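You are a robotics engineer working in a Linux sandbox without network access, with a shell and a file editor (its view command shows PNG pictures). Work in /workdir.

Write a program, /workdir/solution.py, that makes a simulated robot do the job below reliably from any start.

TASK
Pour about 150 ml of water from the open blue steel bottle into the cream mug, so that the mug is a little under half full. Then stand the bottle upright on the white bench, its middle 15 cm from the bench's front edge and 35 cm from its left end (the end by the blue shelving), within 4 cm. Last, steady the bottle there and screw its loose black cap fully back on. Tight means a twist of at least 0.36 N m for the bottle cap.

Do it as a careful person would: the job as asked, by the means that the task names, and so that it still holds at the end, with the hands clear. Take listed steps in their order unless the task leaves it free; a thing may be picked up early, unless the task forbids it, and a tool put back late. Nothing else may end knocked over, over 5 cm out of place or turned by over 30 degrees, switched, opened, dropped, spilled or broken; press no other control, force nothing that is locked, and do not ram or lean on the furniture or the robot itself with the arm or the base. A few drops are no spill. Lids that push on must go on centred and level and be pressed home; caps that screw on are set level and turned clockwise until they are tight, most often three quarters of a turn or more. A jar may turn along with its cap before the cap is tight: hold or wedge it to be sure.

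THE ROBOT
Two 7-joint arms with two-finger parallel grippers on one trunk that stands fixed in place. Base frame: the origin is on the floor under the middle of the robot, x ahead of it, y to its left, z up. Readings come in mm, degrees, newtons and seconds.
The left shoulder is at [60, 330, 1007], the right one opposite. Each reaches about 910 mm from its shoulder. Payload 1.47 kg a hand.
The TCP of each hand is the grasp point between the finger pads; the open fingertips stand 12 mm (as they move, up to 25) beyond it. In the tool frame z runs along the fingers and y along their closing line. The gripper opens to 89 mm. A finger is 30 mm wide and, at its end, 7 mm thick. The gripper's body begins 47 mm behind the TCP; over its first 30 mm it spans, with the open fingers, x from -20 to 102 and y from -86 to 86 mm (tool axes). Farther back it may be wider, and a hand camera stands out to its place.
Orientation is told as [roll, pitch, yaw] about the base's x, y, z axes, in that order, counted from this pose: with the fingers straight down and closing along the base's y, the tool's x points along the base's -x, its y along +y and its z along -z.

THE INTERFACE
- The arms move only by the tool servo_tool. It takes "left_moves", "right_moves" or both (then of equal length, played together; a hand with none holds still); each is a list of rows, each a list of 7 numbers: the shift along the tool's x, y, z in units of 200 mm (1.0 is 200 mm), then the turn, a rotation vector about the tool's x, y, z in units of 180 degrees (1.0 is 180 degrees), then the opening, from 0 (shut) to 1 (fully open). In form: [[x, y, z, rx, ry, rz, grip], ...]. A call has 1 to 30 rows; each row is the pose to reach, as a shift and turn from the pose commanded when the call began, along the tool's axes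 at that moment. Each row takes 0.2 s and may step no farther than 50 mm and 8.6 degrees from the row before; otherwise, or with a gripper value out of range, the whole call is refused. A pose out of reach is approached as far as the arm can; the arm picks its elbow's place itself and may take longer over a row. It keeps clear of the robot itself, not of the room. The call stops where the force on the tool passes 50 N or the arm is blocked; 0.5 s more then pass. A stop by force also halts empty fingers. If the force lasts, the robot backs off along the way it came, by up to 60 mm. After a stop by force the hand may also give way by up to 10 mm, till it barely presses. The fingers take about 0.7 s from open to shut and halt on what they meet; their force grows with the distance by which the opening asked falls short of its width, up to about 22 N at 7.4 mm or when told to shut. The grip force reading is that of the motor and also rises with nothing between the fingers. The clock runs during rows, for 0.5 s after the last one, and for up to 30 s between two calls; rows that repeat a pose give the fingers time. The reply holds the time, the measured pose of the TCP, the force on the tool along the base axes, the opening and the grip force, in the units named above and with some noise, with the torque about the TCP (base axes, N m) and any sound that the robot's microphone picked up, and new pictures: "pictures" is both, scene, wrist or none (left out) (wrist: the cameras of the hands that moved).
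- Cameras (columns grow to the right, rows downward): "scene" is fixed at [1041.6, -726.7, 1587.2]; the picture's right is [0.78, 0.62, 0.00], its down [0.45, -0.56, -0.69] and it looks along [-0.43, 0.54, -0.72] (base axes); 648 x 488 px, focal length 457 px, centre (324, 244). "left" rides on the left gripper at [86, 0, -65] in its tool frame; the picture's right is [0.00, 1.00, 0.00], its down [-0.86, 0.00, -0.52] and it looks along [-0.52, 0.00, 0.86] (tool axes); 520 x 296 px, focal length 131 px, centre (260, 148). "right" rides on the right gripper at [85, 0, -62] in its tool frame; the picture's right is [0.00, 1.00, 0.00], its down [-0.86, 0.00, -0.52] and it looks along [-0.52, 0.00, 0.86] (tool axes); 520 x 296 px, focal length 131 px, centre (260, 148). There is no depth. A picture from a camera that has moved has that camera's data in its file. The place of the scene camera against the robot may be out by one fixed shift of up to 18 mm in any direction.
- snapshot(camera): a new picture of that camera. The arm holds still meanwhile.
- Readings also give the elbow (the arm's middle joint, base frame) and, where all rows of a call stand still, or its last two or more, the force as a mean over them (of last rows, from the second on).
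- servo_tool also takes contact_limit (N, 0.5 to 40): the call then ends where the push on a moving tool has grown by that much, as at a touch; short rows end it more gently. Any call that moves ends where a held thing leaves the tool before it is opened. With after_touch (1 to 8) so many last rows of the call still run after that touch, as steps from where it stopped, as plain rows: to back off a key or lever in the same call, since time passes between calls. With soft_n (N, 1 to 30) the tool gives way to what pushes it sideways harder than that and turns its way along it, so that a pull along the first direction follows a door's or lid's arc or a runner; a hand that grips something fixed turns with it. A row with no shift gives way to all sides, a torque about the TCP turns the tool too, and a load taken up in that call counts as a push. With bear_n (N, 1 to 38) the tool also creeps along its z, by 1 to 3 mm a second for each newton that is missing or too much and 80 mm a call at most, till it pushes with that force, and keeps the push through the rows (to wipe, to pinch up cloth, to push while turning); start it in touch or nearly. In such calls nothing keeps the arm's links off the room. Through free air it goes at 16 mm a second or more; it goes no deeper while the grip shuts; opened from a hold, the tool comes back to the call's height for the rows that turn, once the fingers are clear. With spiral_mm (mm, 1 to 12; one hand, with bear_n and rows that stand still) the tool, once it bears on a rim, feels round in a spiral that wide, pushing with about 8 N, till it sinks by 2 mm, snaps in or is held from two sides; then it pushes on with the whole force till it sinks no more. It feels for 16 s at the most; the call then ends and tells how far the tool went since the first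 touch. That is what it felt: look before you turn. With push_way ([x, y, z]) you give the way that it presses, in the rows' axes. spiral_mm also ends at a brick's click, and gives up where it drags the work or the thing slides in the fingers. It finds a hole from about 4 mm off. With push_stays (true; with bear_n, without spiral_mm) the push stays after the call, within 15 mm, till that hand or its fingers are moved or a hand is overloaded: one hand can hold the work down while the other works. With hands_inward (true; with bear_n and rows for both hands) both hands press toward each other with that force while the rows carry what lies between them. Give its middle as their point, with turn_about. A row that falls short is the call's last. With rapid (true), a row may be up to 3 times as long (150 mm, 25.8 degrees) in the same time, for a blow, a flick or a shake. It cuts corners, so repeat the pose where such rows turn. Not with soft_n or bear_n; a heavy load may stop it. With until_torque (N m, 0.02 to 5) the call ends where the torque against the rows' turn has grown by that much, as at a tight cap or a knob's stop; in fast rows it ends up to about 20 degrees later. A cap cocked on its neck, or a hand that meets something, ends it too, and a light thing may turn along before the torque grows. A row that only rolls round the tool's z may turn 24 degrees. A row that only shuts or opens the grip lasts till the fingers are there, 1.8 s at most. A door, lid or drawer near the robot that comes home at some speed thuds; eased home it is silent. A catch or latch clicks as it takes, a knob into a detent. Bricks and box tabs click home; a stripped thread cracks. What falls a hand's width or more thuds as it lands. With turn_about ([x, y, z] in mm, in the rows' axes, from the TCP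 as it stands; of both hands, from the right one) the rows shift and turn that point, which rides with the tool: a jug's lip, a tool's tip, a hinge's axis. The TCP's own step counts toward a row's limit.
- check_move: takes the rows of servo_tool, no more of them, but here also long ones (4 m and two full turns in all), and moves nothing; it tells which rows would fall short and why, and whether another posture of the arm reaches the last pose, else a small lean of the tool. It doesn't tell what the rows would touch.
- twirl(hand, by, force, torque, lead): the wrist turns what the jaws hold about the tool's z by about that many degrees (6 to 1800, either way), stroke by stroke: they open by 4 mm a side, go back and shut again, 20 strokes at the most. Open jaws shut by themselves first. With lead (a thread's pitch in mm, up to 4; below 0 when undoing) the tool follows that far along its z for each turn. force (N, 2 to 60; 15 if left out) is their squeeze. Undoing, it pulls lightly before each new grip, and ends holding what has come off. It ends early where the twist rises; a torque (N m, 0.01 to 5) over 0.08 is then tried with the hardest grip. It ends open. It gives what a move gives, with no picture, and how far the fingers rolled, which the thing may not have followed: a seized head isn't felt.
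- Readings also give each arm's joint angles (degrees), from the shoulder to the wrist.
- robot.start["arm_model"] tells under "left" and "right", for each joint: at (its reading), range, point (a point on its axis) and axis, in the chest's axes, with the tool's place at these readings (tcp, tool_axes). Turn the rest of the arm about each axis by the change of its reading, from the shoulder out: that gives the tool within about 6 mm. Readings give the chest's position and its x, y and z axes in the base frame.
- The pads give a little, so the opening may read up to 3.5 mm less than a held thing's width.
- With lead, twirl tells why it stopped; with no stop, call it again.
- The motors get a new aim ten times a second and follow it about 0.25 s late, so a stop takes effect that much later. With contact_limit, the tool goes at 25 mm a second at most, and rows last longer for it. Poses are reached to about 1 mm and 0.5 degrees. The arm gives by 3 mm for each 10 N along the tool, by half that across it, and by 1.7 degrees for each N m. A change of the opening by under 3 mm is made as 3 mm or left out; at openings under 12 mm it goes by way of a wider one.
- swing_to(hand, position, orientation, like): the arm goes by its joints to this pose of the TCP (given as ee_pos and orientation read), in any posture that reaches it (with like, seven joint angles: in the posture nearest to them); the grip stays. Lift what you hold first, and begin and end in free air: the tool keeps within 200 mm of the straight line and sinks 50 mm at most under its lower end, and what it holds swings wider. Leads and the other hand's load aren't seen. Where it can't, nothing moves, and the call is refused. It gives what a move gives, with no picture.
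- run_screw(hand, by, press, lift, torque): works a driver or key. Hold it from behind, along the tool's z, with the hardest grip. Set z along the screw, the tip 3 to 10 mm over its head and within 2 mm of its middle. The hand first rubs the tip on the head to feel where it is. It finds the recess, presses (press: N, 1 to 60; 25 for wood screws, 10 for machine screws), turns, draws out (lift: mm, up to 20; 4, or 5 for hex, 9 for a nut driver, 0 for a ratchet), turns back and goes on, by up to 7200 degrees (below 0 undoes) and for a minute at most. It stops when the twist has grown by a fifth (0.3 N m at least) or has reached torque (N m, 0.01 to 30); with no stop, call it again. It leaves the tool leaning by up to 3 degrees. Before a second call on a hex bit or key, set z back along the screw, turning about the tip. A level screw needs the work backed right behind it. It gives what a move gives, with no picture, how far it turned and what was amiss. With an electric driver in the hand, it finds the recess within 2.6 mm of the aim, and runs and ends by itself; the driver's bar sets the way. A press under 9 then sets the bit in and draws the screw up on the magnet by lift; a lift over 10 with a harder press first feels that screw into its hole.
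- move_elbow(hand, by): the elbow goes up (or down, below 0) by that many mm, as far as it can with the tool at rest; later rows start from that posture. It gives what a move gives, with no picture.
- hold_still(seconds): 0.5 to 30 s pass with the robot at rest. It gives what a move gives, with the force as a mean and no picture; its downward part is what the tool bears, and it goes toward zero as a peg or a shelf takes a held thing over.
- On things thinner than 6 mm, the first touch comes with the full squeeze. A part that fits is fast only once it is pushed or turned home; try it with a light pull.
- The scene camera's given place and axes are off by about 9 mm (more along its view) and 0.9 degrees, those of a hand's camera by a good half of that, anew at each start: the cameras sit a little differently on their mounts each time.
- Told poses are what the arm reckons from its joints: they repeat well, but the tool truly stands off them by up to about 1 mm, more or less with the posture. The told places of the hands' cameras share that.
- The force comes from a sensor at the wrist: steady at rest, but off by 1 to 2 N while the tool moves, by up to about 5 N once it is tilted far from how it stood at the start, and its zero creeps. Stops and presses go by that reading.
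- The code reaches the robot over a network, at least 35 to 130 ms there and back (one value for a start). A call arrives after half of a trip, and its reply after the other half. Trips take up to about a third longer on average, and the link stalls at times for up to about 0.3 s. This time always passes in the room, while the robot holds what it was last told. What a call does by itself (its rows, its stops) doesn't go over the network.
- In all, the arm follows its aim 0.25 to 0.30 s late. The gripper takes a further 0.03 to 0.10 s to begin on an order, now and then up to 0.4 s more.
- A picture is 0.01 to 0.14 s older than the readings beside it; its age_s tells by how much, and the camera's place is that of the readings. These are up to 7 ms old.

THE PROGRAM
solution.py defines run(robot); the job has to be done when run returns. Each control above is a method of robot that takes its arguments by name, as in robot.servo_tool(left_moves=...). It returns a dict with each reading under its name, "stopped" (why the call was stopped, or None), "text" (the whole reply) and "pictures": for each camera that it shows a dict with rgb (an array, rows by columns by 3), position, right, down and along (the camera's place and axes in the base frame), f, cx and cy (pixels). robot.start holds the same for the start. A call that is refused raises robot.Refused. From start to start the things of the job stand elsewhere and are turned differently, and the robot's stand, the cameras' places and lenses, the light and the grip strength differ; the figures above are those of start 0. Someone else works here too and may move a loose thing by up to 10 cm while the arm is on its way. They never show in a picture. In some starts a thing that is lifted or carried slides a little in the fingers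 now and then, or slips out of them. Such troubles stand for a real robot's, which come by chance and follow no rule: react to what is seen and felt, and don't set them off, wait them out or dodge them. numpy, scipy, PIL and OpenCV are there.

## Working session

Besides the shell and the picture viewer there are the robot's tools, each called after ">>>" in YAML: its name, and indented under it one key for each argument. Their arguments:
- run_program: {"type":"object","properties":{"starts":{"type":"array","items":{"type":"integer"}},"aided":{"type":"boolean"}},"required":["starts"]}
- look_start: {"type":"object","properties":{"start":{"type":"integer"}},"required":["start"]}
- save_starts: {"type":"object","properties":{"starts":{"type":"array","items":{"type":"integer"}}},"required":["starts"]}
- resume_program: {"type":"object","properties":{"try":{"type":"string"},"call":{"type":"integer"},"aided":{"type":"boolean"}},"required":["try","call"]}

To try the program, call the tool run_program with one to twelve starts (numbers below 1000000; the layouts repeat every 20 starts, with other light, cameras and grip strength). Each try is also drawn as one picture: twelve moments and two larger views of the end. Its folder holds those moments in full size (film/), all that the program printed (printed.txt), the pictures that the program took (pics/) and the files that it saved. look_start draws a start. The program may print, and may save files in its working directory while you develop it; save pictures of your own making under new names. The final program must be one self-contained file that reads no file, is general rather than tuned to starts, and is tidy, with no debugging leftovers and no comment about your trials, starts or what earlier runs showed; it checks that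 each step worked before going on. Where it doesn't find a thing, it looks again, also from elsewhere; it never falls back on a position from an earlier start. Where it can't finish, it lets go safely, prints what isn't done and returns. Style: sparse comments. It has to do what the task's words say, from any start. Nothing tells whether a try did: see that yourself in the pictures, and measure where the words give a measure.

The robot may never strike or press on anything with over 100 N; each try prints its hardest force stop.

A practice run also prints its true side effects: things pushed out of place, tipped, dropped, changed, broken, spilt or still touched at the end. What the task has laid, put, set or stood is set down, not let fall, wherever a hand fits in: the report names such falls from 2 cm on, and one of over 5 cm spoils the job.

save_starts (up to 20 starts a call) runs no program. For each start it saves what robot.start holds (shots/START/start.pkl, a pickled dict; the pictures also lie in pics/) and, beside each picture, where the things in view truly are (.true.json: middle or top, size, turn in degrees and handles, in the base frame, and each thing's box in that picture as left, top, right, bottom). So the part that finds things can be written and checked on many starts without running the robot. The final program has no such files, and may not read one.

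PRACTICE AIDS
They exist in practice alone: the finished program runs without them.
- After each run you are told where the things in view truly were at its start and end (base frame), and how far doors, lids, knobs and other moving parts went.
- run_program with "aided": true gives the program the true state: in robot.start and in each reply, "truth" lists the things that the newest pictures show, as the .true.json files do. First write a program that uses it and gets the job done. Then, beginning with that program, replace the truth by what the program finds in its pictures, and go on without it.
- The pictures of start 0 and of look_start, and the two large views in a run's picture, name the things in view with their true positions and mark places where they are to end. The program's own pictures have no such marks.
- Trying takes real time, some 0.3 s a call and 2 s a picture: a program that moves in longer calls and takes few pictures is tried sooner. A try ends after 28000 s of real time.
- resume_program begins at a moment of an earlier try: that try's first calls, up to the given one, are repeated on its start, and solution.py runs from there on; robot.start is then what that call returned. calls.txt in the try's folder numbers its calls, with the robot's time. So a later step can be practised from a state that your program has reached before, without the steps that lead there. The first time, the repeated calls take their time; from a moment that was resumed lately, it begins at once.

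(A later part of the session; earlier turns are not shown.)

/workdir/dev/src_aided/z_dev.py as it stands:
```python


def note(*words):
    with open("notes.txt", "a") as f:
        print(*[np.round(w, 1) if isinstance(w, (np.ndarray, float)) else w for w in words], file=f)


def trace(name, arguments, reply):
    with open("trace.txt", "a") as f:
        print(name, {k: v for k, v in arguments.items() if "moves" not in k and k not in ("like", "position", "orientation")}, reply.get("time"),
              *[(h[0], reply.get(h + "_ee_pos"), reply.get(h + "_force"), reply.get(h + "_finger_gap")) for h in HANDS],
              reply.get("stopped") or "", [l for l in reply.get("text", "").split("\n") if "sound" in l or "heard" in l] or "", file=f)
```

```bash
cd /workdir; sed -n 1,330p src/f_job.py
```

```text
# ---------------------------------------------------------------- the ways of the job

POUR_HOLD, STEADY_HOLD = Hold((-118, 0, 0)), Hold((-92, 0, 0))
STAND_OFF = 85.0
CAP_GRIP_Z, CAP_OPENING = 26.5, 0.75            # the TCP over the cap's lower edge; the fingers round the cap
OPEN_HAND = hand_balls(FULL_GAP)
CAP_HAND = np.vstack([hand_balls(CAP_OPENING * FULL_GAP), np.c_[ring(CAP_R - 8, 17, 6), np.full(6, 9.0)]])


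class Ways:
    """Plans for one arm, among the things as they stand. With alone, the other arm is taken to be out of the way."""

    def __init__(self, sight, arm, other, alone=False):
        self.arm, self.other, self.bench, self.places = arm, other, sight.bench, sight.places
        self.balls = other.balls()[:1] if alone else other.balls()

    def room(self, *without):
        posts = [post for name, p in self.places.items() if name not in without for post in posts_of(name, p)]
        return Room(self.bench, posts, self.balls)

    def home(self):
        routes = self.arm.routes().branch(yaw=range(0, 360, 45))
        return routes.enter(self.arm.home, tool_axes(routes["yaw"]), self.room(), OPEN_HAND)

    def tour(self, out):
        """Poses for pictures from several sides and heights, out along a heading from the shoulder."""
        centre = at_height(self.arm.shoulder + 470 * heading(out), HOVER_Z)
        stops = [((-20, 0, 60), 110, 100), ((30, 60, 0), 140, 125), ((30, -50, 50), 180, 135),
                 ((-10, -60, -10), 215, 105), ((20, 50, 20), 250, 115)]
        routes, room, poses = self.arm.routes(), self.room(), []
        for shift, yaw, dip in stops:
            pose = centre + turn(UP, out) @ shift, tool_axes(out + yaw, dip)
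            with contextlib.suppress(Setback):
                if poses:
                    routes = routes.best().move("stop", *pose, room, OPEN_HAND, 4)
                else:
                    routes = routes.enter(*pose, room, OPEN_HAND)
                poses.append(pose)
        return routes, poses

    def to_bottle(self, hold):
        bottle, room = self.places["bottle"], self.room()
        routes = self.arm.routes().branch(grasp=bearing(bottle - self.arm.shoulder) + np.arange(-120, 121, 15))
        p, R = hold.upright(bottle, routes["grasp"])
        routes = routes.enter(at_height(p - STAND_OFF * R[..., 2], HOVER_Z), R, room, OPEN_HAND)
        p, R = routes.pose("entry")
        routes = routes.move("before", at_height(p, BENCH_Z - hold.foot[0]), R, room, OPEN_HAND, 5)
        return routes.move("grasp", *hold.upright(bottle, routes["grasp"]), self.room("bottle"), OPEN_HAND, 2).best(60)

    def carry(self, routes, name, place, yaw, hold, steps):
        """The bottle up to one of two heights and across at that height, if possible low and over the bench."""
        room = self.room("bottle")
        routes.notes.update({name + " to": np.broadcast_to(place, (len(routes.q), 3)), name + " yaw": yaw})
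        routes = routes.branch(height=(CARRY_LOW, CARRY_HIGH))
        inside = np.min(self.bench.coords(routes[name + " to"]), axis=0)
        routes.cost += 0.4 * (routes["height"] > CARRY_LOW) + 0.5 * ramp(inside, 45, 10)
        p, R, _, _ = routes.kin.forward(routes.q)
        foot = at_height(p + R @ hold.foot, BENCH_Z + routes["height"])
        routes = routes.move(name + " lift", *hold.upright(foot, bearing(R[..., 2])), room, hold.balls, 1)
        foot = at_height(routes[name + " to"], BENCH_Z + routes["height"])
        return routes.move(name, *hold.upright(foot, routes[name + " yaw"]), room, hold.balls, steps)

    def to_mug(self, routes, hold):
        room, mug = self.room("bottle"), self.places["mug"]
        routes = routes.branch(side=(-1, 1), swivel=np.arange(-90, 91, 22.5))
        routes.notes["yaw"] = bearing(routes.kin.forward(routes.q)[1][..., 2]) + routes["swivel"]
        _, places, axes = (np.array(both) for both in zip(hold.pouring(-1), hold.pouring(1)))

        def pose(routes, roll):
            side, about = (routes["side"] > 0).astype(int), turn(UP, routes["yaw"])
            return mug + apply(about, places[side, roll]), about @ axes[side, roll]

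        p, R = pose(routes, 0)
        routes = self.carry(routes, "beside", p + R @ hold.foot, routes["yaw"], hold, 7).best(400)
        routes = routes.move("ready", *pose(routes, 0), room, hold.balls, 1)
        routes.notes["upright"] = routes.q
        routes = routes.follow([pose(routes, roll) for roll in range(10, 101, 10)], room, hold.balls).best(40)
        routes.q = routes["upright"]
        return routes

    def to_stand(self, routes, hold, place):
        room = self.room("bottle")
        routes = routes.branch(stand=bearing(place - self.arm.shoulder) + np.arange(-90, 91, 15))
        routes = self.carry(routes, "over", place, routes["stand"], hold, 9).best(80)
        routes = routes.move("down", *hold.upright(place, routes["stand"]), room, OPEN_HAND, 1)
        p, R = routes.pose("down")
        routes = routes.move("away", p - STAND_OFF * R[..., 2], R, room, OPEN_HAND, 2)
        p, R = routes.pose("away")
        return routes.move("up", at_height(p, HOVER_Z), R, room, OPEN_HAND, 4)

    def to_cap(self, place):
        """Down to the cap's place, and up again."""
        room, routes = self.room("cap"), self.arm.routes().branch(yaw=np.arange(-180, 180, 20))
        entry = at_height(place + 0.25 * (self.arm.shoulder - place), HOVER_Z)
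        routes = routes.enter(entry, tool_axes(routes["yaw"]), room, CAP_HAND)
        routes = routes.move("above", place + 265 * UP, tool_axes(routes["yaw"]), room, CAP_HAND, 3)
        routes.notes["aloft"] = routes.q
        routes = routes.move("cap", place + (CAP_GRIP_Z + 15) * UP, tool_axes(routes["yaw"]), room, CAP_HAND, 6)
        routes.q = routes["aloft"]
        return routes.best(40)

    def aside(self, routes):
        """To where the cap waits while the other hand comes in: over the bench, on this arm's side of the spot."""
        side = np.sign((self.arm.shoulder - self.other.shoulder) @ self.bench.v)
        routes = routes.branch(swivel=np.arange(-90, 91, 45), inside=(50, -60))
        routes.cost += 0.3 * (routes["inside"] < 0)
        place = at_height(self.bench.point(routes["inside"], SPOT[1] + 240 * side), HOVER_Z)
        R = turn(UP, routes["swivel"]) @ routes.kin.forward(routes.q)[1]
        return routes.move("aside", place, R, self.room("cap"), CAP_HAND, 8).best(40)

    def to_neck(self, routes):
        neck = self.places["bottle"] + BOTTLE_H * UP
        routes = routes.branch(swivel=np.arange(-120, 121, 20))
        routes.notes["yaw"] = bearing(-routes.kin.forward(routes.q)[1][..., 0]) + routes["swivel"]
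        R = tool_axes(routes["yaw"])
        routes = routes.move("look", neck - R @ (50, 0, CAP_GRIP_Z + 20), R, self.room("cap"), CAP_HAND, 8)
        R = tool_axes(routes["yaw"])
        routes = routes.move("neck", neck + (CAP_GRIP_Z - 10) * UP, R, self.room("cap", "bottle"), CAP_HAND, 2)
        routes.cost += 0.3 * shortfall(175 - np.abs(routes.q[:, 6]), 110, 0)
        return routes

    def to_steady(self, capping):
        """To a low grip on the bottle that leaves room for the other arm in its capping posture."""
        routes = self.to_bottle(STEADY_HOLD)
        routes.cost += routes.strain(routes.q, Room(self.bench, [], self.other.balls(capping.q[0])), OPEN_HAND)
        return routes


# ---------------------------------------------------------------- pouring

class Pour:
    """Tips the held bottle over the mug and weighs out the water."""

    def __init__(self, arm, plan, weight):
        self.arm, self.side, self.about = arm, plan["side"], turn(UP, plan["yaw"])
        self.water = Water(weight, self.time)
        self.tilts = self.places = self.axes = None

    @property
    def time(self):
        return self.arm.link.last["time"] - 0.25

    @property
    def tilt(self):
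        return math.degrees(math.acos(min(self.arm.R[2, 0], 1.0)))

    def aim(self, hold, mug):
        self.tilts, places, axes = hold.pouring(self.side)
        self.places, self.axes = mug + places @ self.about.T, self.about @ axes

    def pose(self, tilt):
        at = np.interp(tilt, self.tilts, np.arange(len(self.tilts)))
        i = min(int(at), len(self.tilts) - 2)
        return (self.places[i] + (at - i) * (self.places[i + 1] - self.places[i]),
                self.axes[i] @ turn(UP, self.side * (at - i)))

    def tip_to(self, tilt, pace=4.0):
        start = self.tilt
        steps = np.linspace(start, tilt, math.ceil(abs(tilt - start) / pace + 1e-6) + 1)[1:]
        try:
            self.arm.follow([self.pose(step) for step in steps])
        finally:
            self.water.run(self.time - 0.2 * len(steps), start)
            self.water.run(self.time, start, self.tilt)
            self.water.moved()
            note("POUR move", self.time, start, self.tilt, len(steps))

    def weigh(self):
        load = self.arm.weigh()
        self.water.run(self.time, self.tilt)
        self.water.weighed(load, self.tilt)
        note("POUR weigh", self.time, self.tilt, load, self.water.poured)

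    def weigh_at(self, tilts):
        for tilt in tilts:
            self.tip_to(tilt, 3.0)
            self.weigh()

    def stream(self, wanted):
        """Keep up a thin stream till what is missing will run out while the bottle tips back."""
        water, settled = self.water, True
        for _ in range(60):
            flow, missing = water.mean(water.flow(self.tilt)), wanted - water.poured
            if missing < 0.9 * flow + 1 or self.tilt > 112:
                return
            step = water.tilt_for(np.clip(missing / 2.5, 5, 14), 1) - self.tilt
            tip = step > 0.9 and (settled or flow < 2)
            if tip:
                self.tip_to(self.tilt + min(step, 3.5))
            settled = not tip
            self.weigh()

    def measure_out(self, wanted):
        """The bottle is weighed before and after at one tilt, where the sensor's offset is the same."""
        rest = max(self.water.tilt_for(0, 3) - 4, self.tilt)
        self.weigh_at(rest + np.array([-20, -10, -1, 0, -1, 0]))
        for _ in range(3):
            self.stream(wanted)
            self.tip_to(rest - 1)
            self.weigh_at(rest + np.array([0, -1, 0, -1]))
            if wanted - self.water.poured < 10:
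                break


# ---------------------------------------------------------------- the job

class Job:
    def __init__(self, robot):
        self.link = Link(robot)
        self.arms = [Arm(self.link, hand) for hand in HANDS]
        self.sight = Sight(self.link, self.arms)
        self.hold, self.weight, self.cap_foot = None, None, None
        self.poured, self.filled, self.capped, self.oriented = 0.0, False, False, False

    @property
    def places(self):
        return self.sight.places

    @property
    def spot(self):
        return self.sight.bench.point(*SPOT)

    @property
    def standing(self):
        return "bottle" in self.places and apart(self.places["bottle"], self.spot) < 33

    def other(self, arm):
        return self.arms[arm is self.arms[0]]

    def holding(self, name):
        return next((arm for arm in self.arms if arm.holds == name), None)

    def ways(self, arm, alone=False):
        return Ways(self.sight, arm, self.other(arm), alone)

    def choose_arm(self, plan_of):
        """The arm with the cheaper plan, and that plan once the other arm is parked."""
        costs = {}
        for arm in self.arms:
            with contextlib.suppress(Setback):
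                costs[arm] = plan_of(self.ways(arm, alone=True)).cost
        note("   costs", [(arm.hand, round(float(cost), 2)) for arm, cost in costs.items()])
        if not costs:
            raise Setback("neither arm has a safe way")
        arm = min(costs, key=costs.get)
        self.park(self.other(arm))
        return arm, plan_of(self.ways(arm))

    def free_place(self, name, near):
        """The nearest place on the bench's front strip where a thing stands clear; the cap also keeps off the spot."""
        feet = self.sight.bench.point(*np.meshgrid(np.arange(60, 191, 5), np.arange(80, 1100, 5))).reshape(-1, 3)
        others = [pair for pair in self.places.items() if pair[0] != name] + [("bottle", self.spot)] * (name == "cap")
        for p, radius, _ in (post for pair in others for post in posts_of(*pair)):
            feet = feet[np.linalg.norm(feet - p, axis=1) > radius + (80 if name == "cap" else BOTTLE_R + 14)]
        return feet[np.linalg.norm(feet - near, axis=1).argmin()]

    # ---- empty hands

    def go(self, arm, plan):
        arm.swing(plan["posture"])
        arm.move(*plan.pose("entry"))

    def park(self, arm):
        if apart(arm.p, arm.home) > 20:
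            self.go(arm, self.ways(arm).home().choice())

    def let_go(self, arm):
        """Open the fingers and draw them off the bottle, or back from the cap."""
        level = abs(arm.R[2, 2]) < 0.5
        arm.holds = None
        arm.grip(1.0 if level else CAP_OPENING)
        if level and "bottle" in self.places:
            ahead = (self.places["bottle"] - arm.p) @ arm.R[:, 2]
            arm.move(arm.p - np.clip(STAND_OFF - ahead, 0, STAND_OFF) * arm.R[:, 2], mm=15)

    def withdraw(self, arm):
        if arm.low:
            self.let_go(arm)
            arm.move(at_height(arm.p, HOVER_Z))

    def survey(self):
        names, views = ["bottle", "mug"] + ["cap"] * (not self.capped), []
        for offset in (0, 30, -30):
            for arm in self.arms:
                self.park(self.other(arm))
                if arm.opening < 1:
                    arm.grip(1.0)
                views.append(self.sight.look(arm.hand))
                routes, poses = self.ways(arm).tour(arm.ahead + offset)
                note("tour", arm.hand, len(poses))
                if poses:
                    arm.swing(routes.choice()["posture"])
                for pose in poses:
                    arm.move(*pose, mm=38, deg=6.5)
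                    views.append(self.sight.look(arm.hand))
            missing = self.sight.take_in(views, names)
            if not missing:
                break
        if missing not in ([], ["cap"]):
            raise Setback(f"the {missing[0]} was not found")
        self.oriented = True
        self.sight.watch()

    # ---- the bottle

    def grip_bottle(self, arm, plan, hold):
        """Come up to the bottle in steps, looking at each, and shut the fingers. Returns the empty hand's load."""
        arm.grip(1.0)
        self.go(arm, plan)
        self.sight.watch()
        self.sight.follow("bottle", self.sight.look(arm.hand), 20)
        loads = []
        for back in (STAND_OFF, 55, 28, 0):
            p, R = hold.upright(self.places["bottle"], plan["grasp"])
            arm.move(p - back * R[:, 2], R, mm=30 if back == STAND_OFF else 12)
            loads.append(arm.weigh())
            if back:
                self.sight.follow("bottle", self.sight.look(arm.hand), 20 if back == STAND_OFF else 6)
        arm.grip(0.0)
        if not self.feels(arm, BOTTLE_R):
            raise Setback("the fingers missed the bottle")
        return np.mean(loads)

    @staticmethod
    def feels(arm, radius):
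        return abs(arm.gap - 2 * radius + 1.5) < 4

    def take_bottle(self):
```

```bash
cd /workdir; sed -n 330,620p src/f_job.py; cat src/z_dev.py
```

```text
    def take_bottle(self):
        self.empty_hands()
        if apart(self.places.get("cap", np.zeros(3)), self.spot) < 60:
            self.put_cap_down(self.take_cap(to_screw=False))
        place = self.free_place("bottle", self.spot)

        def plan_of(ways):
            routes = ways.to_bottle(POUR_HOLD)
            return ways.to_stand(routes if self.filled else ways.to_mug(routes, POUR_HOLD), POUR_HOLD, place).choice()

        arm, plan = self.choose_arm(plan_of)
        note("take", arm.hand, plan.cost, plan["grasp"], plan["posture"])
        tare = self.grip_bottle(arm, plan, POUR_HOLD)
        arm.holds, self.hold = "bottle", POUR_HOLD
        del self.places["bottle"]
        loads = []
        for step in (12, 8, 8):
            arm.move(arm.p + step * UP, mm=10)
            loads.append(arm.weigh())
        self.weight = np.mean(loads) - tare
        note("weight", self.weight, loads, tare)
        self.check_hold(arm)
        if np.ptp(loads) > 0.8 or self.weight < 0.7 * Water.EMPTY_N:
            raise Setback("the bottle slid in the fingers")
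        return arm

    def check_hold(self, arm):
        """See how the bottle sits in the fingers; returns the view past it."""
        view = self.sight.look(arm.hand)
        fit = held_bottle(view)
        note("   held", fit.grip_foot, fit.lean, round(100 * fit.score), round(100 * fit.support), fit.found, arm.gap)
        if fit.found:
            self.hold = Hold(fit.grip_foot)
        if not (fit.found and self.feels(arm, BOTTLE_R)):
            raise Setback("the bottle is not where the fingers took it")
        if np.linalg.norm(self.hold.foot - POUR_HOLD.foot) > 15 or fit.lean > 7:
            raise Setback("the bottle slid in the fingers")
        return view.behind(SHAPES["bottle"].balls(fit.foot, fit.frame))

    def carry_bottle(self, arm, plan, name, careful=True):
        """Along a planned carry, with a look at the hold and at the other things after each stretch."""
        arm.move(*plan.pose(name + " lift"), mm=20, deg=4)
        rows = arm.line(*plan.pose(name), 20, 4)
        count = math.ceil(len(rows) / 12) if careful else 1
        for i in range(count):
            arm.move(*rows[(i + 1) * len(rows) // count - 1], mm=20, deg=4)
            if careful:
                self.check_hold(arm)
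                self.sight.watch()

    def fill_mug(self, arm):
        ways = self.ways(arm)
        place = self.free_place("bottle", self.spot)
        plan = ways.to_stand(ways.to_mug(arm.routes(), self.hold), self.hold, place).choice()
        note("to mug", plan.cost, plan["side"], plan["yaw"], plan.pose("beside")[0])
        self.carry_bottle(arm, plan, "beside")
        pour = Pour(arm, plan, self.weight)
        pour.aim(self.hold, self.places["mug"])
        arm.move(*pour.pose(0), mm=20, deg=4)
        try:
            pour.tip_to(40)
            self.sight.follow("mug", self.check_hold(arm), 14)
            pour.aim(self.hold, self.places["mug"])
            pour.measure_out(POUR_ML - self.poured)
            self.filled = True
        finally:
            with contextlib.suppress(Setback):
                pour.tip_to(0)
            self.poured += pour.water.poured
            self.weight -= pour.water.poured * Water.N_PER_ML
            self.filled |= self.poured > POUR_ML - 15
            note("poured", self.poured, "fill", pour.water.mean(pour.water.fill), "rate", pour.water.mean(pour.water.rate), self.link.last["time"])
        if pour.tilt > 5:
            raise Setback("the bottle did not come back upright")
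        self.check_hold(arm)

    def stand_bottle(self, arm, place, careful=True):
        plan = self.ways(arm).to_stand(arm.routes(), self.hold, place).choice()
        note("to stand", plan.cost, plan["stand"], plan.pose("over")[0])
        self.carry_bottle(arm, plan, "over", careful)
        arm.move(*self.hold.upright(place + 20 * UP, plan["stand"]), mm=15)
        self.set_bottle_down(arm)

    def set_bottle_down(self, arm):
        """Straight down till the bench bears it; one that has slipped down already stays where it is."""
        start, foot = arm.p, arm.p + arm.R @ self.hold.foot
        if self.feels(arm, BOTTLE_R) and not arm.touch(start - max(foot[2] - BENCH_Z + 15, 15) * UP, 3):
            arm.move(start)
            raise Setback("the bottle did not meet the bench")
        note("down", arm.p + arm.R @ self.hold.foot, arm.link.last["time"])
        self.places["bottle"] = at_height(foot, BENCH_Z)
        self.let_go(arm)
        view = self.sight.look(arm.hand)
        arm.move(at_height(arm.p, HOVER_Z))
        self.sight.follow("bottle", view, 25)

    def put_bottle_down(self, arm):
        """At the nearest free place, or right where it is if it can't be carried."""
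        foot = arm.p + arm.R @ self.hold.foot
        if self.feels(arm, BOTTLE_R) and foot[2] > BENCH_Z + 10:
            with contextlib.suppress(Setback):
                self.stand_bottle(arm, self.free_place("bottle", foot), careful=False)
        if arm.holds:
            self.set_bottle_down(arm)

    # ---- the cap

    def take_cap(self, to_screw=True):
        if "cap" not in self.places:
            raise Setback("the cap was not found")

        def plan_of(ways):
            routes = ways.to_cap(self.places["cap"])
            if not to_screw:
                return routes.choice()
            plan = ways.to_neck(ways.aside(routes)).choice()
            plan.cost += self.ways(ways.other, alone=True).to_steady(plan).choice().cost
            return plan

        arm, plan = self.choose_arm(plan_of)
        note("cap", arm.hand, plan.cost, plan["posture"])
        arm.grip(CAP_OPENING)
        self.go(arm, plan)
        R = plan.pose("cap")[1]
        for height, within in ((265, 20), (130, 12), (65, 5)):
            arm.move(self.places["cap"] + height * UP, R, mm=30 if height > 100 else 15)
            self.sight.follow("cap", self.sight.look(arm.hand), within)
        arm.move(self.places["cap"] + CAP_GRIP_Z * UP, R, mm=12)
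        arm.grip(0.0)
        if not self.feels(arm, CAP_R):
            raise Setback("the fingers missed the cap")
        arm.holds = "cap"
        del self.places["cap"]
        arm.move(arm.p + 30 * UP, mm=15)
        self.cap_foot = held_cap(self.sight.look(arm.hand), CAP_GRIP_Z * UP, (1.5, 0.3, 0.3))
        self.check_cap(arm)
        arm.move(*plan.pose("above"))
        if to_screw:
            arm.move(*plan.pose("aside"))
        self.check_cap(arm)
        return arm

    def check_cap(self, arm):
        if not self.feels(arm, CAP_R):
            arm.holds = None
            raise Setback("the cap has left the fingers")

    def put_cap_down(self, arm):
        place = self.free_place("cap", at_height(arm.p, BENCH_Z))
        self.park(self.other(arm))
        plan = self.ways(arm).to_cap(place).choice()
        self.go(arm, plan)
        arm.move(*plan.pose("above"))
        arm.move(plan.pose("cap")[0] + 5 * UP)
        arm.touch(arm.p - 30 * UP, 3)
        self.places["cap"] = place
        self.withdraw(arm)

    def seat_cap(self, arm, plan, spiral):
        """Set the cap level on the neck, feeling for it if it lands on the rim; tells whether it went on."""
        arm.move(*plan.pose("look"))
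        self.check_cap(arm)
        view, R = self.sight.look(arm.hand), arm.R
        self.cap_foot = held_cap(view, self.cap_foot, (0.3, 0.3, 3))
        cap = np.c_[arm.p + (self.cap_foot + ring(11, -9, 8)) @ R.T, np.full(8, 16.0)]
        rim = find_neck(view.behind(cap), self.places["bottle"]) - R @ self.cap_foot
        for height in (15, 4, 4):
            arm.move(rim + height * UP, R, mm=12)
        for rows, feel in ((12, {}), (3, {"spiral_mm": spiral})):
            reply = arm.servo([(arm.p, arm.R)] * rows, bear_n=6, **feel)
            note("pressed", feel, (arm.p - rim) @ R, arm.reading("force"), reply["stopped"], arm.link.last["time"])
            if rim[2] - arm.p[2] > 6.5:
                return True
        arm.move(arm.p + 20 * UP, mm=10)
        return False

    def tighten_cap(self, arm):
        """Tight means the torque is reached after the cap has run down its thread."""
        rolled, top = 0.0, arm.p[2]
        for _ in range(3):
            reply = self.link.call("twirl", hand=arm.hand, by=720, force=20, torque=TWIST, lead=4)
            rolled += abs(reply["fingers rolled"])
            note("twirl", top - arm.p[2], reply["stopped"], reply["fingers rolled"], arm.gap, reply.get("sound"), arm.link.last["time"])
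            if reply["stopped"]:
                break
        arm.holds, arm.opening = None, arm.gap / FULL_GAP
        return "torque" in (reply["stopped"] or "") and rolled > 150

    def unscrew_cap(self, arm):
        self.link.call("twirl", hand=arm.hand, by=-540, force=20, lead=-4)
        arm.holds = "cap"
        arm.grip(0.0)

    def lift_cap(self, arm):
        """Up from the neck; a cap that the thread holds is left there."""
        if arm.touch(arm.p + 20 * UP, 12):
            self.let_go(arm)
        arm.move(at_height(arm.p, HOVER_Z), mm=15)

    def screw_cap(self, arm):
        steady, waiting = self.other(arm), (arm.p, arm.R)
        plan = self.ways(steady).to_steady(self.ways(arm, alone=True).to_neck(arm.routes()).choice()).choice()
        note("steady", plan.cost, plan["grasp"], plan["posture"])
        self.grip_bottle(steady, plan, STEADY_HOLD)
        if not self.standing:
            raise Moved("the bottle has moved")
        plan = self.ways(arm).to_neck(arm.routes()).choice()
        note("neck", plan.cost, plan["yaw"], plan.q)
        if not any(self.seat_cap(arm, plan, spiral) for spiral in (5, 6, 8)):
            raise Setback("the cap does not go onto the neck")
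        self.capped = self.tighten_cap(arm)
        if not self.capped:
            self.unscrew_cap(arm)
            raise Setback("the cap did not run down its thread")
        arm.move(arm.p + 30 * UP, mm=12)
        arm.move(*plan.pose("look"))
        arm.move(*waiting)
        self.let_go(steady)
        view = self.sight.look(steady.hand)
        self.withdraw(steady)
        self.sight.follow("bottle", view, 25)

    # ---- the whole

    def empty_hands(self):
        """Set down what is held, and bring both hands up clear of the bench."""
        for arm in sorted(self.arms, key=lambda arm: -arm.p[2]):
            if arm.holds == "bottle":
                self.put_bottle_down(arm)
            elif arm.holds == "cap" and arm.low:
                self.lift_cap(arm)
            self.withdraw(arm)
            if self.other(arm).low and not self.other(arm).holds:
                self.park(arm)
        if self.holding("cap"):
            self.put_cap_down(self.holding("cap"))

    def work(self):
        """Do what is left of the job, from whatever state it is in."""
        if not self.oriented:
            self.empty_hands()
            self.survey()
        for arm in self.arms:
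            if not arm.holds:
                self.withdraw(arm)
        if not (self.filled and self.standing):
            arm = self.holding("bottle") or self.take_bottle()
            if not self.filled:
                self.fill_mug(arm)
            place = self.free_place("bottle", self.spot)
            if apart(place, self.spot) > 25:
                raise Setback("the bottle's spot is taken")
            self.stand_bottle(arm, place)
        if self.standing and not self.capped:
            self.screw_cap(self.holding("cap") or self.take_cap())
        if not self.standing:
            raise Moved("the bottle is off its spot")

    def undone(self):
        steps = {f"pouring {POUR_ML:.0f} ml ({self.poured:.0f} ml are in the mug)": self.poured > POUR_ML - 25,
                 "standing the bottle on its spot": self.standing, "screwing the cap on": self.capped}
        return [step for step, done in steps.items() if not done]


def run(robot):
    job, setbacks = Job(robot), []
    while len(setbacks) < 12 and all(setbacks.count(words) < 4 for words in setbacks):
        try:
            job.work()
            break
        except Setback as setback:
            print(f"Setback: {setback}.")
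            setbacks.append(str(setback))
            note("SETBACK", setback, job.link.last["time"])
            job.oriented &= isinstance(setback, Moved)
    for _ in range(2):
        with contextlib.suppress(Setback):
            job.empty_hands()
    undone = job.undone()
    print("Not done: " + "; ".join(undone) + "." if undone else f"Done: about {job.poured:.0f} ml poured.")
    note("END", job)


# ---------------------------------------------------------------- development only
import pickle, sys
LOG = {"truth": {}}


def note(*words):
    if words[0] == "END":
        return peek(words[1])
    with open("pour.txt" if str(words[0]).startswith("POUR") else "notes.txt", "a") as f:
        print(*[np.round(w, 2) if isinstance(w, (np.ndarray, float)) else w for w in words], file=f)


def traced(call):
    def wrapper(self, name, **arguments):
        reply = call(self, name, **arguments)
        for t in reply.get("truth", []):
            LOG["truth"][t["name"]] = t
        with open("trace.txt", "a") as f:
            print(name, {k: v for k, v in arguments.items() if "moves" not in k and k not in ("like", "position", "orientation")}, reply.get("time"),
                  *[(h[0], reply.get(h + "_ee_pos"), reply.get(h + "_force"), reply.get(h + "_finger_gap")) for h in HANDS],
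                  reply.get("stopped") or "", [l for l in reply.get("text", "").split("\n") if "sound" in l or "heard" in l] or "", file=f)
        if name == "snapshot":
            sight = sys._getframe(1).f_locals.get("self")
            entry = dict(tag=sys._getframe(2).f_code.co_name, pictures=reply["pictures"], truth=reply.get("truth", []), known=dict(LOG["truth"]),
                         mounts={k: c.mount.copy() for k, c in sight.cameras.items()}, places=dict(sight.places),
                         state={k: v for k, v in self.last.items() if k not in ("pictures", "truth", "text")})
            with open("log.pkl", "ab") as f:
                pickle.dump(entry, f)
        return reply
    return wrapper


Link.call = traced(Link.call)


def peek(job):
    if not PEEK or "mug" not in job.places:
        return
    mug = job.places["mug"]
    def plan_of(ways):
        routes = ways.arm.routes().branch(yaw=range(0, 360, 30))
        R = tool_axes(routes["yaw"], 90)
        p = mug + 225 * UP + 115 * R[..., 0] - R @ (86, 0, -65)
        routes.mark("peek", p, R)
        routes = routes.enter(at_height(p, HOVER_Z), R, ways.room(), OPEN_HAND)
        return routes.move("peek", *routes.pose("peek"), ways.room(), OPEN_HAND, 4).choice()
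    with contextlib.suppress(Setback):
        arm, plan = job.choose_arm(plan_of)
        job.go(arm, plan)
        arm.move(*plan.pose("peek"))
        job.sight.look(arm.hand)
        arm.move(*plan.pose("entry"))


PEEK = True
```

```bash
cd /workdir; cat src/a_geom.py src/b_plan.py
```

```text
"""Pour 150 ml from the bottle into the mug, stand the bottle on its spot and screw its cap on.

Lengths are in mm, angles in degrees, volumes in ml, positions in the robot's base frame.
"""
import contextlib
import copy
import itertools
import math
import warnings

import cv2
import numpy as np
from scipy.optimize import least_squares
from scipy.spatial.transform import Rotation

POUR_ML = 150.0
SPOT = (150.0, 350.0)           # from the bench's front edge and from its left end
TWIST = 0.58                    # N m at the wrist; well over what counts as tight
BENCH_Z = 760.0
BOTTLE_R, BOTTLE_H, LIP_R = 38.0, 213.0, 18.5
MUG_R, MUG_H, HANDLE_R = 39.0, 95.0, 78.0
CAP_R, CAP_H = 23.0, 18.0
FULL_GAP = 89.0
HOVER_Z = 1100.0
CARRY_LOW, CARRY_HIGH = 35.0, 130.0

HANDS = ("left", "right")
X, Y, UP = np.eye(3)
FINGERS_DOWN = np.diag([-1.0, 1.0, -1.0])


class Setback(Exception):
    """A step did not work out."""


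class Moved(Setback):
    """A thing was seen at a new place, so the way to it has to be planned again."""


# ---------------------------------------------------------------- geometry

def rotvec(v):
    return Rotation.from_rotvec(v).as_matrix()


def logrot(R):
    return Rotation.from_matrix(R).as_rotvec()


def turn(axis, deg):
    return rotvec(np.radians(deg)[..., None] * axis)


def unit(v):
    return v / np.linalg.norm(v, axis=-1, keepdims=True)


def apply(R, v):
    return (R @ np.asarray(v, float)[..., None])[..., 0]


def heading(deg):
    return apply(turn(UP, deg), X)


def bearing(v):
    return np.degrees(np.arctan2(v[..., 1], v[..., 0]))


def wrap(deg):
    return (deg + 180.0) % 360.0 - 180.0


def at_height(p, z):
    p = np.array(p, float)
    p[..., 2] = z
    return p


def apart(a, b):
    return float(np.hypot(a[0] - b[0], a[1] - b[1]))


def ring(radius, z, count):
    return radius * heading(np.arange(count) * 360.0 / count) + z * UP


def from_rpy(rpy):
    return Rotation.from_euler("xyz", rpy, degrees=True).as_matrix() @ FINGERS_DOWN


def to_rpy(R):
    with warnings.catch_warnings():
        warnings.simplefilter("ignore")
        return Rotation.from_matrix(R @ FINGERS_DOWN).as_euler("xyz", degrees=True).tolist()


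def tool_axes(yaw, dip=90.0):
    """Fingers pointing along the heading yaw and dip degrees below the level."""
    return turn(UP, yaw) @ turn(Y, dip - 90.0) @ FINGERS_DOWN


class Kinematics:
    """One arm's joints; works on many postures at once."""

    def __init__(self, model, chest):
        self.at = np.array(model["at"], float)
        self.axis = unit(np.array(model["axis"], float))
        self.point = np.array(model["point"], float) + chest
        self.low, self.high = np.array(model["range"], float).T
        self.tcp = np.array(model["tcp"], float) + chest
        self.axes = Rotation.from_matrix(np.array(model["tool_axes"], float).T).as_matrix()
        self.cross = np.cross(np.eye(3), self.axis[:, None])

    def forward(self, q):
        d = np.radians(q - self.at)[..., None, None]
        steps = np.eye(3) + np.sin(d) * self.cross + (1 - np.cos(d)) * (self.cross @ self.cross)
        R, t = np.eye(3), np.zeros((len(q), 3))
        joints, axes = np.empty((2, len(q), 7, 3))
        for i in range(7):
            joints[:, i] = R @ self.point[i] + t
            axes[:, i] = R @ self.axis[i]
            R = R @ steps[:, i]
            t = joints[:, i] - R @ self.point[i]
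        return R @ self.tcp + t, R @ self.axes, joints, axes

    def solve(self, q, p, R, rounds):
        """Least joint motion toward the poses, as the robot does it; also what is left to go."""
        for i in range(rounds + 1):
            tp, tR, joints, axes = self.forward(q)
            error = np.c_[(p - tp) / 300, logrot(R @ tR.swapaxes(1, 2))]
            size = np.linalg.norm(error, axis=1)
            if i == rounds:
                return q, size * 300
            J = np.concatenate([np.cross(axes, tp[:, None] - joints) / 300, axes], axis=2)
            error *= np.minimum(1, 0.5 / (size + 1e-9))[:, None]
            gram = J.swapaxes(1, 2) @ J + 1e-3 * np.eye(6)
            q = q + np.degrees(J @ np.linalg.solve(gram, error[..., None]))[..., 0]

    def links(self, q):
        """The tool's pose, and balls (x, y, z, radius) that cover the arm: upper arm, elbow, wrist and the rest."""
        p, R, joints, axes = self.forward(q)
        shoulder, elbow, wrist, back = joints[:, 1], joints[:, 3], joints[:, 5], joints[:, 6]
        along = unit(p - back)
        forearm = axes[:, 4] * np.sum((elbow - wrist) * axes[:, 4], axis=1)[:, None]
        balls = [((shoulder + elbow) / 2, 70), (elbow, 72), (wrist, 60), (back - 95 * along, 56),
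                 (back - 45 * along, 50), (back + 5 * along, 44)]
        balls += [(wrist + share * forearm, 58) for share in (0.2, 0.4, 0.6, 0.8)]
        return p, R, np.stack([np.c_[c, np.full(len(q), r)] for c, r in balls], axis=1)


def hand_balls(gap):
    """Balls that cover the gripper and its camera, in the tool frame; the fingers come first."""
    tip = 12 + 0.25 * (FULL_GAP - gap)
    sides = [(8, gap / 2 + 4, tip - 8, 8), (-8, gap / 2 + 4, tip - 8, 8), (0, gap / 2 + 7, -14, 16),
             (0, gap / 2 + 14, -38, 18), (0, gap / 4 + 43, -62, 22), (0, 30, -95, 38)]
    middle = [(86, 0, -65, 19), (62, 0, -85, 24), (70, 0, -110, 24), (-52, 0, -95, 26), (0, 0, -125, 44)]
    return np.array([(x, s * y, z, r) for x, y, z, r in sides for s in (1, -1)] + middle, float)


def carried(balls, p, R):
    centres = balls[:, :3] @ R.swapaxes(-1, -2) + p[..., None, :]
    return np.concatenate([centres, np.broadcast_to(balls[:, 3:], centres.shape[:-1] + (1,))], axis=-1)


class Bench:
    """The bench's frame: u runs in from the front edge, v along it from the left end."""

    def __init__(self, corner, yaw):
        self.corner, self.yaw = at_height(corner, BENCH_Z), yaw
        self.u, self.v = heading(yaw), heading(yaw - 90.0)

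    def point(self, u, v):
        return self.corner + np.multiply.outer(u, self.u) + np.multiply.outer(v, self.v)

    def coords(self, p):
        return (p - self.corner) @ self.u, (p - self.corner) @ self.v


class Room:
    """What a motion must keep clear of. Behind the bench's free front strip, clutter is assumed."""
    CLUTTER = ((255, 150, 40), (360, 0, 70), (285, 660, 160), (500, 0, 450), (0, 1280, 300))
    ROBOT = (((60, 330), 65, 300), ((60, -330), 65, 300), ((-40, 0), 45, 900))

    def __init__(self, bench, posts, balls):
        self.bench, self.posts, self.balls = bench, [*posts, *self.ROBOT], balls

    def clearance(self, balls):
        c, radius = balls[..., :3], balls[..., 3]
        x, y, z = c[..., 0], c[..., 1], c[..., 2] - BENCH_Z

        def gap(*beyond):
            return np.sqrt(sum(np.maximum(b, 0) ** 2 for b in beyond))

        gaps = [gap(x - 165, np.abs(y) - 455, z + 15), gap(x + 250)]
        gaps += [gap(np.hypot(x - p[0], y - p[1]) - r, z - height) for p, r, height in self.posts]
        if self.bench is None:
            gaps.append(gap(z - BOTTLE_H))
        else:
            u, v = self.bench.coords(c)
            gaps += [gap(-u, -v, z), gap(v + 330)]
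            gaps += [gap(u0 - u, v0 - v, z - height) for u0, v0, height in self.CLUTTER]
        others = c @ (-2 * self.balls[:, :3].T) + np.sum(self.balls[:, :3] ** 2, axis=1)
        others = np.sqrt((others + np.sum(c * c, axis=-1, keepdims=True)).clip(0)) - self.balls[:, 3]
        return (np.minimum(np.min(gaps, axis=0), others.min(axis=-1)) - radius).min(axis=-1)


def posts_of(name, p):
    """A thing as upright cylinders: place, radius, height."""
    shapes = {"bottle": ((BOTTLE_R, 175), (22, BOTTLE_H + 6)), "cap": ((CAP_R, CAP_H),),
              "mug": ((MUG_R, MUG_H), (HANDLE_R, MUG_H - 10))}
    return [(p, r, height) for r, height in shapes[name]]


# ---------------------------------------------------------------- planning

def shortfall(value, good, least):
    """A cost that is 0 from good on, grows to 1 at least and is endless below that."""
    return np.where(value < least, np.inf, np.clip((good - value) / (good - least), 0, 1) ** 2)


class Routes:
    """Many possible motions of one arm, played through together, each with its cost, choices and named poses."""

    def __init__(self, kin, q, cost=None, notes=None):
        self.kin, self.q = kin, np.atleast_2d(q)
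        self.cost = np.zeros(len(self.q)) if cost is None else cost
        self.notes = notes or {}

    def __getitem__(self, key):
        return self.notes[key]

    def pose(self, name):
        return self[name + " place"], self[name + " axes"]

    def pick(self, index):
        return Routes(self.kin, self.q[index], self.cost[index], {k: v[index] for k, v in self.notes.items()})

    def best(self, count=None):
        order = np.argsort(self.cost)[:count]
        order = order[np.isfinite(self.cost[order])]
        if not len(order):
            raise Setback("there is no safe way for the arm")
        return self.pick(order)

    def choice(self):
        """The cheapest route alone."""
        routes = self.best(1)
        routes.cost, routes.notes = routes.cost[0], {k: v[0] for k, v in routes.notes.items()}
        return routes

    def branch(self, **options):
        combos = np.array(list(itertools.product(*options.values())), float)
        routes = self.pick(np.repeat(np.arange(len(self.q)), len(combos)))
        routes.notes.update(zip(options, np.tile(combos, (len(self.q), 1)).T))
        return routes

    def mark(self, name, p, R):
        count = len(self.q)
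        self.notes[name + " place"] = np.broadcast_to(p, (count, 3))
        self.notes[name + " axes"] = np.broadcast_to(R, (count, 3, 3))

    def strain(self, q, room, load):
        p, R, links = self.kin.links(q)
        margin = np.minimum(q - self.kin.low, self.kin.high - q).min(axis=1)
        span = np.linalg.norm(links[:, 2, :3] - self.kin.point[1], axis=1)
        folded = np.linalg.norm(p - 60 * R[..., 2] - links[:, 0, :3], axis=1)
        return (shortfall(margin, 25, 4) + shortfall(650 - span, 25, 2) + shortfall(folded, 240, 180)
                + shortfall(room.clearance(links[:, 1:]), 40, 8)
                + shortfall(room.clearance(carried(load, p, R)), 18, 1))

    def move(self, name, p, R, room, load, steps):
        """A straight move of the tool."""
        self.mark(name, p, R)
        p0, R0, _, _ = self.kin.forward(self.q)
        spin = logrot(R @ R0.swapaxes(1, 2))
        shares = np.arange(1, steps + 1) / steps
        return self.follow([(p0 + s * (p - p0), rotvec(s * spin) @ R0) for s in shares], room, load)

    def follow(self, poses, room, load):
        worst = np.zeros(len(self.q))
        for p, R in poses:
            q, missed = self.kin.solve(self.q, p, R, 3)
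            jump = np.abs(q - self.q).max(axis=1)
            cost = self.strain(q, room, load) + shortfall(50 - jump, 25, 0) + np.where(missed > 2, np.inf, 0)
            self.q, worst = q, np.maximum(worst, cost)
            self.cost = self.cost + jump / 1000
        self.cost = self.cost + worst
        return self.best()

    def enter(self, p, R, room, load):
        """A swing by the joints to the pose, into each kind of posture that reaches it."""
        self.mark("entry", p, R)
        routes = self.branch(upper=(-50, 0, 50), fore=(-150, -90, -30, 0, 30, 90, 150))
        p, R = routes.pose("entry")
        kin, start = self.kin, routes.q
        aim = bearing(p - 200 * R[..., 2] - kin.point[0]) * np.sign(kin.axis[0, 2])
        seed = np.zeros_like(start) + (0, 15, 0, 75, 0, 55, 0)
        seed[:, 0], seed[:, 2], seed[:, 4] = aim - 0.7 * routes["upper"], routes["upper"], routes["fore"]
        seed = np.where(((routes["upper"] == 0) & (routes["fore"] == 0))[:, None], start, seed)
        _, tR, _, axes = kin.forward(seed)
        roll = np.sum(np.cross(tR[..., 1], R[..., 1]) * axes[:, 6], axis=1)
        seed[:, 6] += np.degrees(np.arctan2(roll, np.sum(tR[..., 1] * R[..., 1], axis=1)))
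        q, missed = kin.solve(seed, p, R, 16)
        routes.q = routes.notes["posture"] = wrap(q)
        routes.cost = routes.cost + np.where(missed > 1, np.inf, routes.strain(routes.q, room, load))
        routes.notes["start"] = start
        routes = routes.best()
        start, sweep = routes["start"], routes.q - routes["start"]
        free = []
        for share in np.arange(10) / 10:
            tp, tR, links = kin.links(start + share * sweep)
            free.append(room.clearance(np.concatenate([links[:, 1:], carried(load, tp, tR)], axis=1)))
        least = np.minimum(25, free[0] - 3)
        routes.cost += shortfall(np.min(free, axis=0), least + 45, least) + np.abs(sweep).max(axis=1) / 600
        routes.cost += shortfall(180 - np.abs(routes.q[:, 2]), 100, 0)
        return routes.best()


class Hold:
    """How the bottle sits in a hand that grips it from the side, camera up: its foot in the tool frame."""
    FRAME = np.column_stack([-UP, Y, X])

    def __init__(self, foot):
        self.foot = np.array(foot, float)
        body = [(0, 0, z, r) for z, r in ((40, 38), (70, 38), (100, 38), (140, 38), (170, 30), (200, 23))]
        body = np.vstack([np.c_[ring(BOTTLE_R - 8, 8, 10), np.full(10, 9.0)], body])
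        self.balls = np.vstack([hand_balls(2 * BOTTLE_R), carried(body, self.foot, self.FRAME)])

    def upright(self, place, yaw):
        """The tool's pose that has the bottle upright with its foot at place."""
        R = tool_axes(yaw + 180.0, 180.0)
        return place - apply(R, self.foot), R

    def pouring(self, side):
        """Tilts and tool poses of a roll about the fingers' axis, for yaw 0 and a mug at the origin.

        The lip comes to just short of the mug's middle, as low as hand and bottle allow.
        """
        rolls = np.arange(0.0, 125.0)
        R = self.upright(np.zeros(3), 0.0)[1] @ turn(UP, side * rolls)
        axis = R[..., 0]
        tilts = np.degrees(np.arccos(np.clip(axis[:, 2], -1, 1)))
        toward = unit(at_height(np.vstack([axis[1:2], axis[1:]]), 0))
        downhill = toward * axis[:, 2:] - UP * np.sin(np.radians(tilts))[:, None]
        lip = R @ self.foot + BOTTLE_H * axis + LIP_R * downhill
        p = -np.interp(tilts, (0, 50), (120, 12))[:, None] * toward - lip + (MUG_H + 25) * UP
        balls = carried(self.balls, p, R)
        rise = (CARRY_LOW + balls[..., 3] - balls[..., 2]).max(axis=1).clip(0)
        for _, radius, height in posts_of("mug", None):
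            beside = np.maximum(np.hypot(balls[..., 0], balls[..., 1]) - radius, 0)
            reach = (balls[..., 3] + 15) ** 2 - beside ** 2
            need = np.where(reach > 0, height + np.sqrt(reach.clip(0)) - balls[..., 2], 0)
            rise = np.maximum(rise, need.max(axis=1))
        z = (p[:, 2] + rise - 2.0 * np.abs(rolls[:, None] - rolls)).max(axis=1)
        return tilts, at_height(p, z), R
```

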